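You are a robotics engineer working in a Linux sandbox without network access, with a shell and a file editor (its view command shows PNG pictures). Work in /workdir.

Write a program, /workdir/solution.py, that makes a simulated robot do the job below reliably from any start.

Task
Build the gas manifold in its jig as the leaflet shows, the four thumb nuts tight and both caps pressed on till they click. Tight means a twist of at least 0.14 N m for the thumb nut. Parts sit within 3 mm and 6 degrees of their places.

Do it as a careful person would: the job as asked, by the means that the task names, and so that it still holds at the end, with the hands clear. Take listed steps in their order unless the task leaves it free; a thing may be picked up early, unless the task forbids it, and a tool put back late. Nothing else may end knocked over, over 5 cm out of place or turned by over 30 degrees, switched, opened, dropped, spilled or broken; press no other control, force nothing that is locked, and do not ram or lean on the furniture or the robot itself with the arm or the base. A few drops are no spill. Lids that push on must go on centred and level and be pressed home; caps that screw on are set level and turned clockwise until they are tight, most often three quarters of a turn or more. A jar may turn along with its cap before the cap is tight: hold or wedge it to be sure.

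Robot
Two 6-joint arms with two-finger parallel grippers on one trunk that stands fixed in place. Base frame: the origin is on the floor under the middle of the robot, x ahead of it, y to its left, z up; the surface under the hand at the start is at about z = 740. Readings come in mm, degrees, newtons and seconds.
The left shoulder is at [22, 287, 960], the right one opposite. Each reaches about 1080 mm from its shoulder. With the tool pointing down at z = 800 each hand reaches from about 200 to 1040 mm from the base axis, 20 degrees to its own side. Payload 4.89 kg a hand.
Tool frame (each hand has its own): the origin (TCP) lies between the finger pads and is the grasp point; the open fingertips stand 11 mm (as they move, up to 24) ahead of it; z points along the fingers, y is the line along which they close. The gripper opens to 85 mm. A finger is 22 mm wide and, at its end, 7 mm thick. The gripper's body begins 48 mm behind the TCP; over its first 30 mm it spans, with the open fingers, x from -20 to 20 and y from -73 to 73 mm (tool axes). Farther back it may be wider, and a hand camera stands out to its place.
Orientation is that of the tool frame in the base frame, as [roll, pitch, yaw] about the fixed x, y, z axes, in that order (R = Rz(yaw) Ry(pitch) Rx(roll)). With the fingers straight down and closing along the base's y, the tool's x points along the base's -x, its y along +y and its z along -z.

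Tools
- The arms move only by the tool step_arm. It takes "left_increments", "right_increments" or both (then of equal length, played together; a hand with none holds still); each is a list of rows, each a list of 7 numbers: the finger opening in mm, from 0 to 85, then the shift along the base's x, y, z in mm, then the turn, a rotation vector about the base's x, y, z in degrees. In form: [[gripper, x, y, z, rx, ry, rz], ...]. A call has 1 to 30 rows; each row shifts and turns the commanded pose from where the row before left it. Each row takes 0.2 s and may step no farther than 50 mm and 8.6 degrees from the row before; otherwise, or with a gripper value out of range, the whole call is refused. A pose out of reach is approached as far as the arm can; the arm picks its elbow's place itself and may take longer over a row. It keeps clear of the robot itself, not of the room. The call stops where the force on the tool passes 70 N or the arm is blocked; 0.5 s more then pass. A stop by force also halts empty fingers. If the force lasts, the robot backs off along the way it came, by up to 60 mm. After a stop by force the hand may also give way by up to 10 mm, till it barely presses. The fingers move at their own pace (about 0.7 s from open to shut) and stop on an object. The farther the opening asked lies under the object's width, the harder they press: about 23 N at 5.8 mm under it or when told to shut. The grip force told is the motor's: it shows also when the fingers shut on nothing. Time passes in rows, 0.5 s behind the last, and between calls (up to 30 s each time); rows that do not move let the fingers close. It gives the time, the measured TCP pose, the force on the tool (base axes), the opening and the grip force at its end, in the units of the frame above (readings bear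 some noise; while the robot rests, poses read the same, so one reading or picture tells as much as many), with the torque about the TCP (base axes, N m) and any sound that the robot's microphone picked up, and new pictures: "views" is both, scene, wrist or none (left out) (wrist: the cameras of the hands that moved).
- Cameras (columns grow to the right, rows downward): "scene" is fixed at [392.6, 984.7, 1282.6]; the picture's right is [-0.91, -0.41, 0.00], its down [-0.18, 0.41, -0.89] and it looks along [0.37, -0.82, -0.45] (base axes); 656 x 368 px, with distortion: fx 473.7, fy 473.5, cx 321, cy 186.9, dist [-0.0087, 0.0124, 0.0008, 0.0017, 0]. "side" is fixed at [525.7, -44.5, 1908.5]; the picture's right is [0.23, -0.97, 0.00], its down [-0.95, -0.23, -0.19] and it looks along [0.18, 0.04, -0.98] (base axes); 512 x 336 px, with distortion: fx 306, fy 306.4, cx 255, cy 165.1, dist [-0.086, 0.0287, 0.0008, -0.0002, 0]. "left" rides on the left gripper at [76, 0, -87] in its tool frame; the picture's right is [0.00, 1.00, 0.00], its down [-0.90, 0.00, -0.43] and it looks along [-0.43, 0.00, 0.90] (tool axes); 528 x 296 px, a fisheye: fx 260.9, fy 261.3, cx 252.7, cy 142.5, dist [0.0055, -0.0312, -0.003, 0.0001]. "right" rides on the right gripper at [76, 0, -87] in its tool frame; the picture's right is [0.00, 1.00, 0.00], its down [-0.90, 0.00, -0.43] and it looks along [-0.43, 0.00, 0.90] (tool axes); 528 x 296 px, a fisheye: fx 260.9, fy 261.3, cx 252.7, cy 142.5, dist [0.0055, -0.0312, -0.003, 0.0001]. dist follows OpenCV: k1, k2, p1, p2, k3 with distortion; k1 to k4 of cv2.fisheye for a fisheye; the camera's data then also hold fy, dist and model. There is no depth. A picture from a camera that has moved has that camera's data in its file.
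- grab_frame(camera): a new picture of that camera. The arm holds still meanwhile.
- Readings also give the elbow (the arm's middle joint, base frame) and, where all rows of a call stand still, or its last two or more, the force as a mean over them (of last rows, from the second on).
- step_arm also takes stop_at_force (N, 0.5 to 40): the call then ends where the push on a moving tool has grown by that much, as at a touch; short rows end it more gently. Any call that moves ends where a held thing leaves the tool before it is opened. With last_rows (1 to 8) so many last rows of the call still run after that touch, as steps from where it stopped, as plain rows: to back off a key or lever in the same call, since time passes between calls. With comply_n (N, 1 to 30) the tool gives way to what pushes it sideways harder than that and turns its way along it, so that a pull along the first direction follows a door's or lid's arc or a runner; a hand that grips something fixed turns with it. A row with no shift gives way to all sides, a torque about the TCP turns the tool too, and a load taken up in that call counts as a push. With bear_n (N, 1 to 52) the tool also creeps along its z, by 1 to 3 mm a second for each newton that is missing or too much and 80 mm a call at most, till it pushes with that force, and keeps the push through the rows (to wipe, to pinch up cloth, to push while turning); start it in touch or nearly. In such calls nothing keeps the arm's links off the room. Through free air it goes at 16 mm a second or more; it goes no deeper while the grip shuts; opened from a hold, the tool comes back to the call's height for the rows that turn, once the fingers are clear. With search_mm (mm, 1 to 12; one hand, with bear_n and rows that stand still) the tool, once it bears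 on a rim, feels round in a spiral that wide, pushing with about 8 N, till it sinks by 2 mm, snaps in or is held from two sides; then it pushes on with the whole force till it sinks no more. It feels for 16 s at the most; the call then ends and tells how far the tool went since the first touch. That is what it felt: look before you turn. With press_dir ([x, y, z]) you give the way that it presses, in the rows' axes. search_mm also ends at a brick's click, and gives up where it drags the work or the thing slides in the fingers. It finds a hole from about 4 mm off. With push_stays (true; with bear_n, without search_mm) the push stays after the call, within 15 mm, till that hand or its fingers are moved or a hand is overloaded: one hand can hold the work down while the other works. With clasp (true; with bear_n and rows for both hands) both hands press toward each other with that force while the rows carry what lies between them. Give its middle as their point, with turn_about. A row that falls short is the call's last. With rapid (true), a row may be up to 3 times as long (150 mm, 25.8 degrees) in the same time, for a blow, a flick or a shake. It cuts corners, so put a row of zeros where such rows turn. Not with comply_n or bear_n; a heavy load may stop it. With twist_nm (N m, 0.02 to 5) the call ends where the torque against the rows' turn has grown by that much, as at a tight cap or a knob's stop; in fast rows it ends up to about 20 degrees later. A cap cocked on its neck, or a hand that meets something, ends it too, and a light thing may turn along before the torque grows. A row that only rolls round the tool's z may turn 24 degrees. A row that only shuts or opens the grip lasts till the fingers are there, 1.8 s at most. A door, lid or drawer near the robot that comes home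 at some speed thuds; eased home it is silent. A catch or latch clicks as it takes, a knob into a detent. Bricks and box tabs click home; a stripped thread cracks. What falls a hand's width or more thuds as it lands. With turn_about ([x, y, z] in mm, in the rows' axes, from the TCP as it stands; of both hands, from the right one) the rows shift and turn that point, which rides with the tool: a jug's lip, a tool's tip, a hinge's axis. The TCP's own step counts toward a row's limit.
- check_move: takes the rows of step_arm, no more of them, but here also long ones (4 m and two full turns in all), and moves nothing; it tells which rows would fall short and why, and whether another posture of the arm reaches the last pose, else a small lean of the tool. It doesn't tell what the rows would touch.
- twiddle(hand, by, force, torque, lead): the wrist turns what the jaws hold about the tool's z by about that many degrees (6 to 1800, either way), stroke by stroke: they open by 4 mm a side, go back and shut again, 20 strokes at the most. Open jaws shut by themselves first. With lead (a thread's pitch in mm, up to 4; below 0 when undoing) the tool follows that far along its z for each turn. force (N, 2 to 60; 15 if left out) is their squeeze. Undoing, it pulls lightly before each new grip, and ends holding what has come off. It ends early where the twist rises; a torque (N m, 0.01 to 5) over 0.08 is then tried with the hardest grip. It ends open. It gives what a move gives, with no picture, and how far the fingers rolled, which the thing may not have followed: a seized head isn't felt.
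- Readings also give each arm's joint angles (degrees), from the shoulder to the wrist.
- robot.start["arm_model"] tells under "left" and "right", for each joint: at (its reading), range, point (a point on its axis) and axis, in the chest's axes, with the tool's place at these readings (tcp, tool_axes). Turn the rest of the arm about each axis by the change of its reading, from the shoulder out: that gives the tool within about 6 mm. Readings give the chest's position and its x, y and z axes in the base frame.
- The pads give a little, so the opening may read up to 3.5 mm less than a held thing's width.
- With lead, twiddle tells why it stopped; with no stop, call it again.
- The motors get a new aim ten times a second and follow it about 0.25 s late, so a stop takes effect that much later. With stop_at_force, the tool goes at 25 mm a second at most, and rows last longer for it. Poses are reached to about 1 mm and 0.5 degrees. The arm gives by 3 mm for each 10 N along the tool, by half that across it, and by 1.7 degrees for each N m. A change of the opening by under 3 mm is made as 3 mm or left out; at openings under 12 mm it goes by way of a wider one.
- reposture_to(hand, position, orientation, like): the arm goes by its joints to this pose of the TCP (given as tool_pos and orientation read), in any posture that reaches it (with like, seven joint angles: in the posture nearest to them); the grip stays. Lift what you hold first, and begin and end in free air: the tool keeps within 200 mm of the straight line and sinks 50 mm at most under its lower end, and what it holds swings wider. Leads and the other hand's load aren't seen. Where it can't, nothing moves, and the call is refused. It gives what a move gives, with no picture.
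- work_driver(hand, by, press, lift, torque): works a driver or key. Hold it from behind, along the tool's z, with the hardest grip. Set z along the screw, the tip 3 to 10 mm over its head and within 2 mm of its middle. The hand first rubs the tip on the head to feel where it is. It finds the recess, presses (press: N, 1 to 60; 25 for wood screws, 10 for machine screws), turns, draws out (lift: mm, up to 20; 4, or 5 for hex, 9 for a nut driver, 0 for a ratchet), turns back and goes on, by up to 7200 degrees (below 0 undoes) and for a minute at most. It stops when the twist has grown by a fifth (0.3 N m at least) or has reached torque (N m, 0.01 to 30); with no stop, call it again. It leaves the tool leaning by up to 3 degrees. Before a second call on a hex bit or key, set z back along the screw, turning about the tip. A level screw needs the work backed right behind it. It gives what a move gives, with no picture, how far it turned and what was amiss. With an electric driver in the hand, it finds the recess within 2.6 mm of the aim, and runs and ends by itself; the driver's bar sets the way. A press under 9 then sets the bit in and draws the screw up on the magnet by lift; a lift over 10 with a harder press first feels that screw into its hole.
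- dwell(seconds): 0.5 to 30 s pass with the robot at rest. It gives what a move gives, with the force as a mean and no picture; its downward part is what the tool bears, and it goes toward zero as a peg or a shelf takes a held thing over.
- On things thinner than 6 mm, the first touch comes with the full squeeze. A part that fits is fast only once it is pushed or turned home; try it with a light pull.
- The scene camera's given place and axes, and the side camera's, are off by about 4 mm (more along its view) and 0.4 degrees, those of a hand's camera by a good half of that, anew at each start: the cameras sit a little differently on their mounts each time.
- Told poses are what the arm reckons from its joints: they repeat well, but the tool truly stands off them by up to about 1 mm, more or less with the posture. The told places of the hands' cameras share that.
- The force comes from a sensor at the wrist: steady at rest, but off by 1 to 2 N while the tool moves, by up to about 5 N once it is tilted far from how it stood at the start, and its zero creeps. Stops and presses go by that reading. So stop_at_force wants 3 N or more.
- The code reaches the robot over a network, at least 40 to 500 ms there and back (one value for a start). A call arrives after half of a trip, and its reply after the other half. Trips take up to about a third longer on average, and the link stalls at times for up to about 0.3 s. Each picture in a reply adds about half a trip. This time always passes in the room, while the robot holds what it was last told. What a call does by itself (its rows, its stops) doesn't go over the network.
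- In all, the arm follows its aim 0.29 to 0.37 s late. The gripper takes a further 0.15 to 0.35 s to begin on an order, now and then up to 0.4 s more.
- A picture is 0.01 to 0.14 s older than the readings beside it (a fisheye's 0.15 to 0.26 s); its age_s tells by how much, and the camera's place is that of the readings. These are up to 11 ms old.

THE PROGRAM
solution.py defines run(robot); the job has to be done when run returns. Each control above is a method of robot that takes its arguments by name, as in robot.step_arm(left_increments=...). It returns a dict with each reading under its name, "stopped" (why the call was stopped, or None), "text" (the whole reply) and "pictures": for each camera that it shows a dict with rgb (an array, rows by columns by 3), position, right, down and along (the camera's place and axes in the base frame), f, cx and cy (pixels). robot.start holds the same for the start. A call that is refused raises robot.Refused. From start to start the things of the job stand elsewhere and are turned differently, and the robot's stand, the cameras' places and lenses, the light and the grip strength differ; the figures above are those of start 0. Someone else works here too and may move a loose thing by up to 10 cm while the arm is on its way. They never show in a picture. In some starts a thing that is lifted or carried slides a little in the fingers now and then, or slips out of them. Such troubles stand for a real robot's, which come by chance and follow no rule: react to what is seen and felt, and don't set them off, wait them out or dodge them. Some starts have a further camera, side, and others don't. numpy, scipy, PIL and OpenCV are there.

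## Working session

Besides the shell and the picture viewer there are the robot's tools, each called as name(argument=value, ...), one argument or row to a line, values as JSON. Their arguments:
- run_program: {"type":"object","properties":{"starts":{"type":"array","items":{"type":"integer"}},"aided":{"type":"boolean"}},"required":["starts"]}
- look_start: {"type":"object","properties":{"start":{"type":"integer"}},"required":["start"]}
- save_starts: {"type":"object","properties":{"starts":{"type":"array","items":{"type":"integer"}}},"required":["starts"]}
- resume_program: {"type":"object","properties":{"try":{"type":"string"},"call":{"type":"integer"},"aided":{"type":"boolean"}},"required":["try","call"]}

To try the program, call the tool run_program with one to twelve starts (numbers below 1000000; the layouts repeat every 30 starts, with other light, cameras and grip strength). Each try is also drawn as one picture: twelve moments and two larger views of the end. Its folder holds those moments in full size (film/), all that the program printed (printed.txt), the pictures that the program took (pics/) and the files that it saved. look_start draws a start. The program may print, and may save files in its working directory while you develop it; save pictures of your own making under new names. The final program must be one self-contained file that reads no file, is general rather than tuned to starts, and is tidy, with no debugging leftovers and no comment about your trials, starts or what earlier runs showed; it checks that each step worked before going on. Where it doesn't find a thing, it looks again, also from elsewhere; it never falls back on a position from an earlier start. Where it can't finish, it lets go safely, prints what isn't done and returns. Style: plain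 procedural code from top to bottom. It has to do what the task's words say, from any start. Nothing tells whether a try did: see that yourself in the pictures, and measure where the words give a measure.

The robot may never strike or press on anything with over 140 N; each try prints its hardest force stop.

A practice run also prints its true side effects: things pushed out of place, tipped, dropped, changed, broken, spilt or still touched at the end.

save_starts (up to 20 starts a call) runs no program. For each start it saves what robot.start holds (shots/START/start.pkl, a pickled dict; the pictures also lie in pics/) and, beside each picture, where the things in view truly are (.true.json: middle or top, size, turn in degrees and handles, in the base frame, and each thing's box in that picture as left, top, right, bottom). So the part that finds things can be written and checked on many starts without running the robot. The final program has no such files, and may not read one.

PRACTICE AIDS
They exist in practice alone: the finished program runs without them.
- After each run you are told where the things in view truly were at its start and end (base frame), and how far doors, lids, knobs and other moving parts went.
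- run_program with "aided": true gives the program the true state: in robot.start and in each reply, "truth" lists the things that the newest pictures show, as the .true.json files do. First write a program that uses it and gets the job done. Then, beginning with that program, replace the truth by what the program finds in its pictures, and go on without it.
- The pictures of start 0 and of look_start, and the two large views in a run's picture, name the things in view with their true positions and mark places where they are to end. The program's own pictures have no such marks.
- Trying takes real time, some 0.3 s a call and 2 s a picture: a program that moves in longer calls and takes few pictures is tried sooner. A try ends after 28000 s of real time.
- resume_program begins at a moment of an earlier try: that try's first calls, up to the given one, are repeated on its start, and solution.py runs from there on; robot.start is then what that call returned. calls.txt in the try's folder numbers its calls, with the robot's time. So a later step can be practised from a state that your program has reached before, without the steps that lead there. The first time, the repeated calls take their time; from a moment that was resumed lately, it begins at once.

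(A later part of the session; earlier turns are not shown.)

View /workdir/tmp/s2.png

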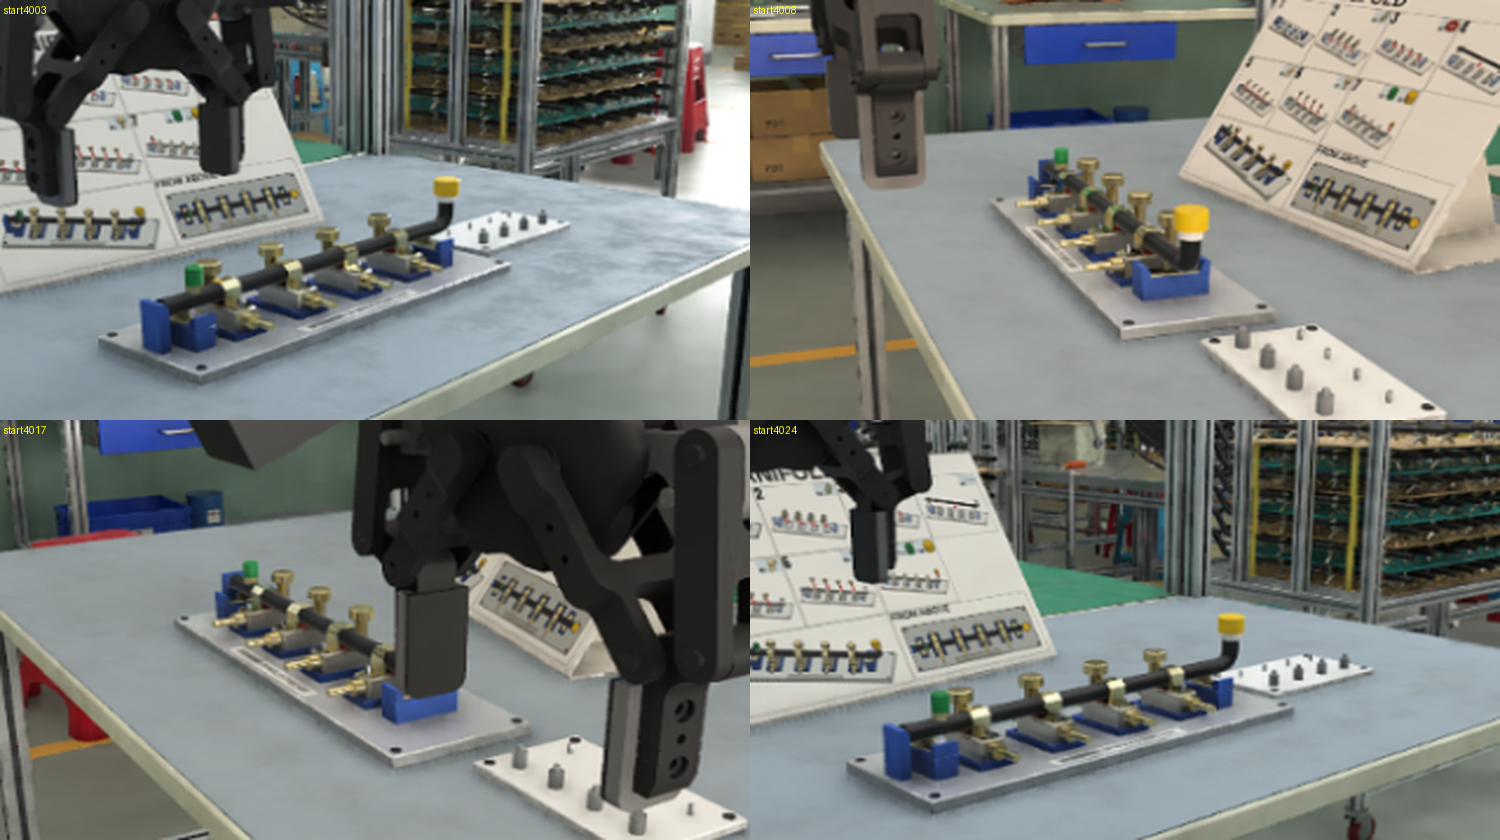

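View /workdir/tmp/sheet.png

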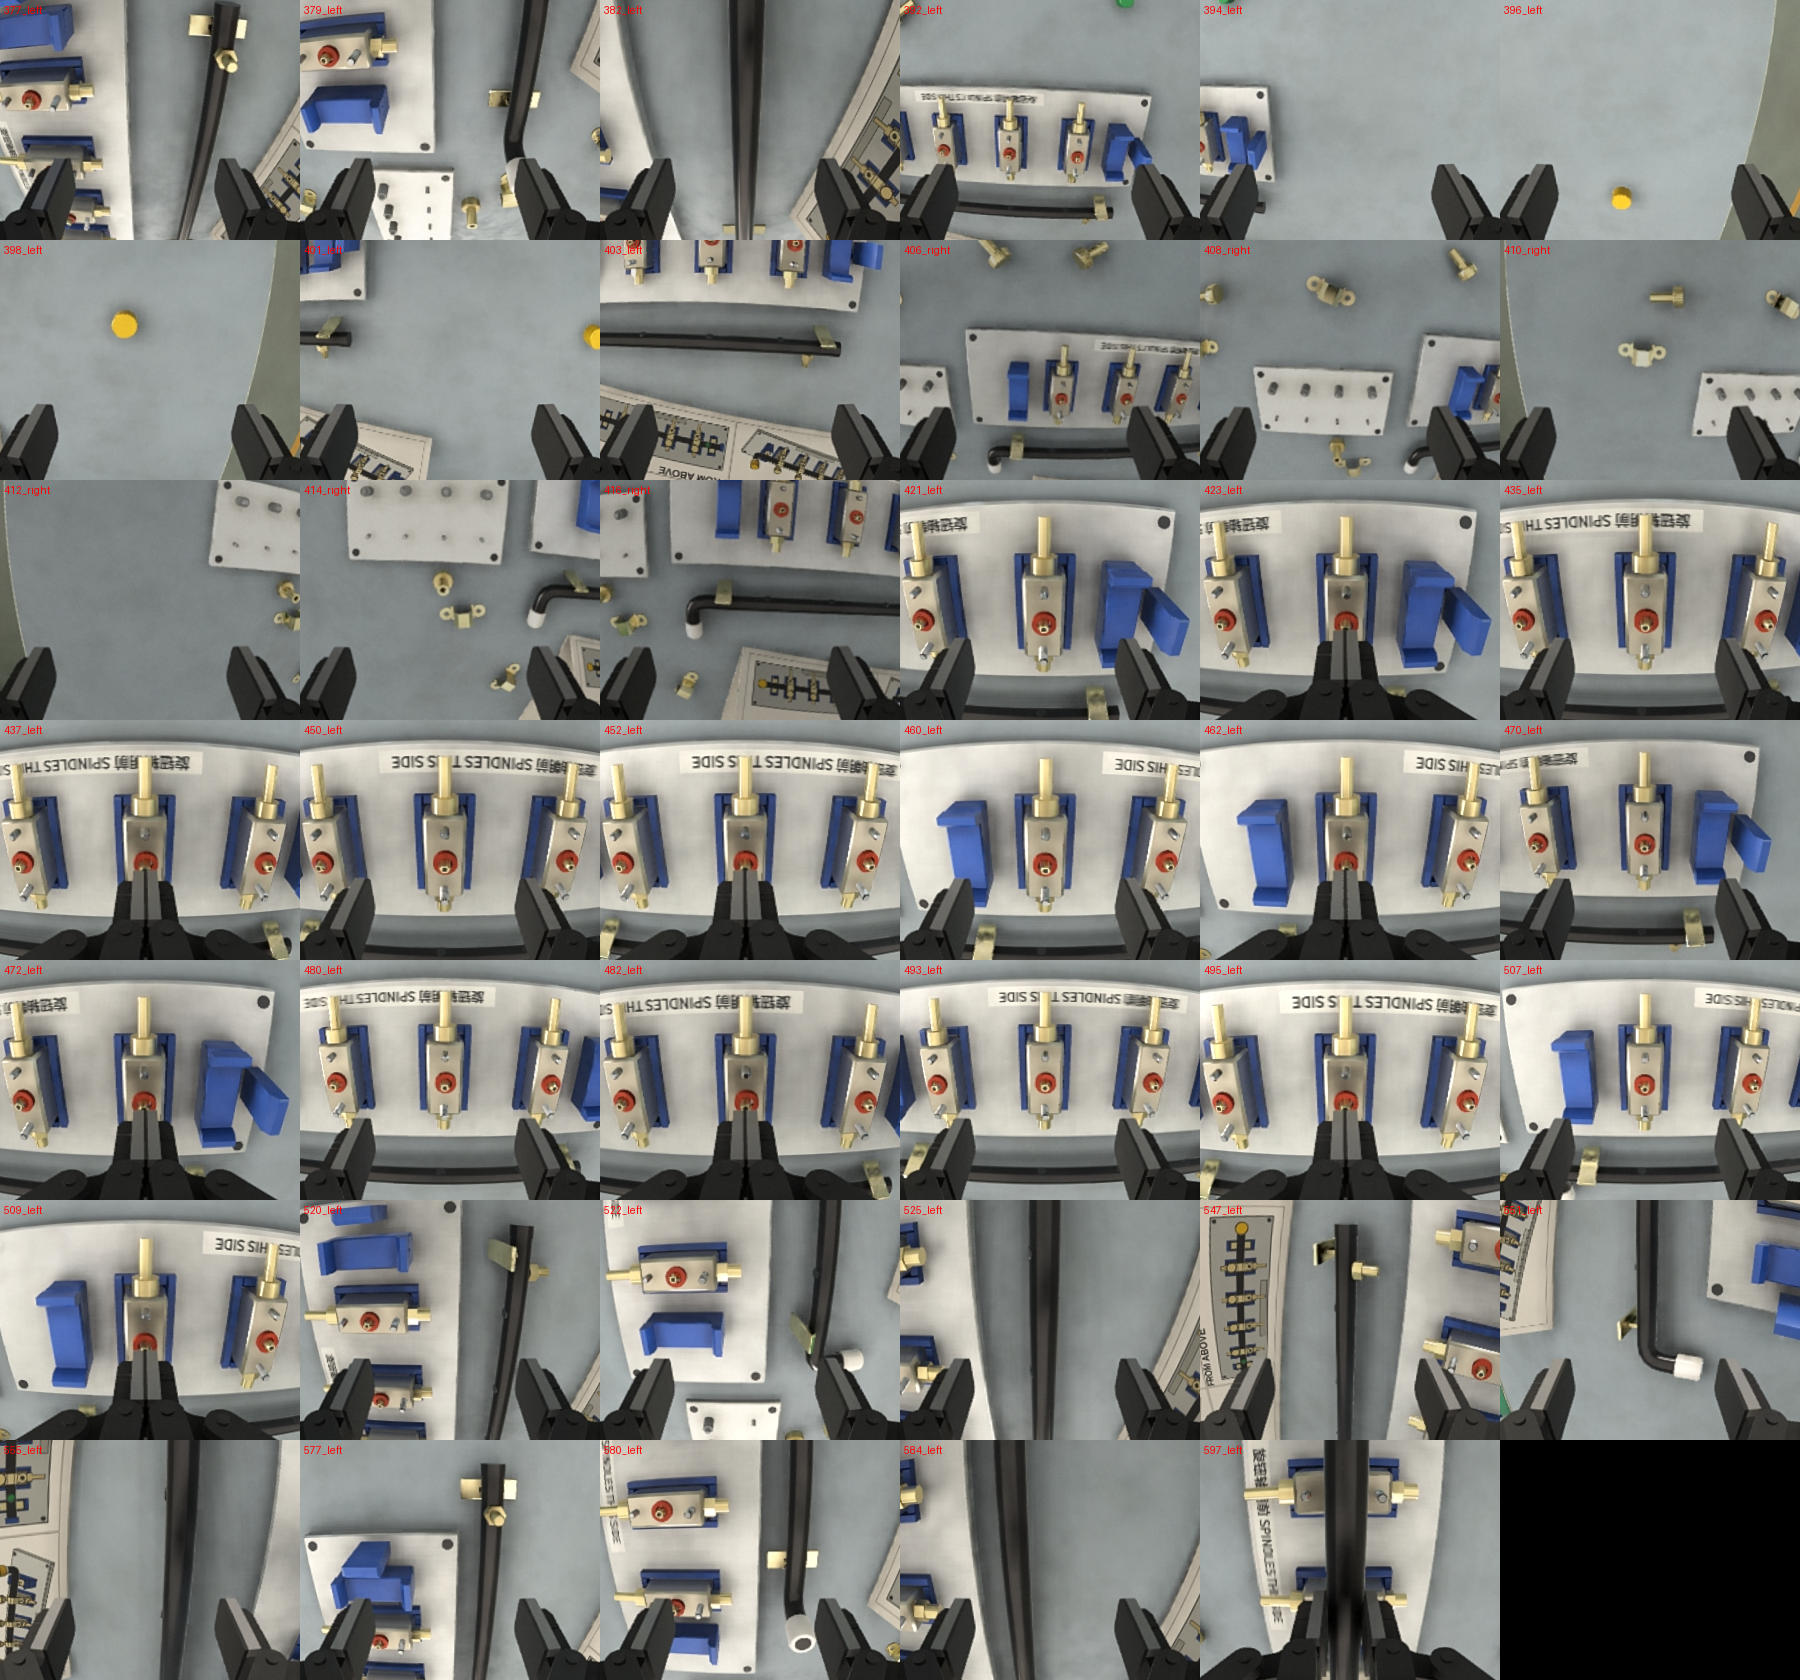

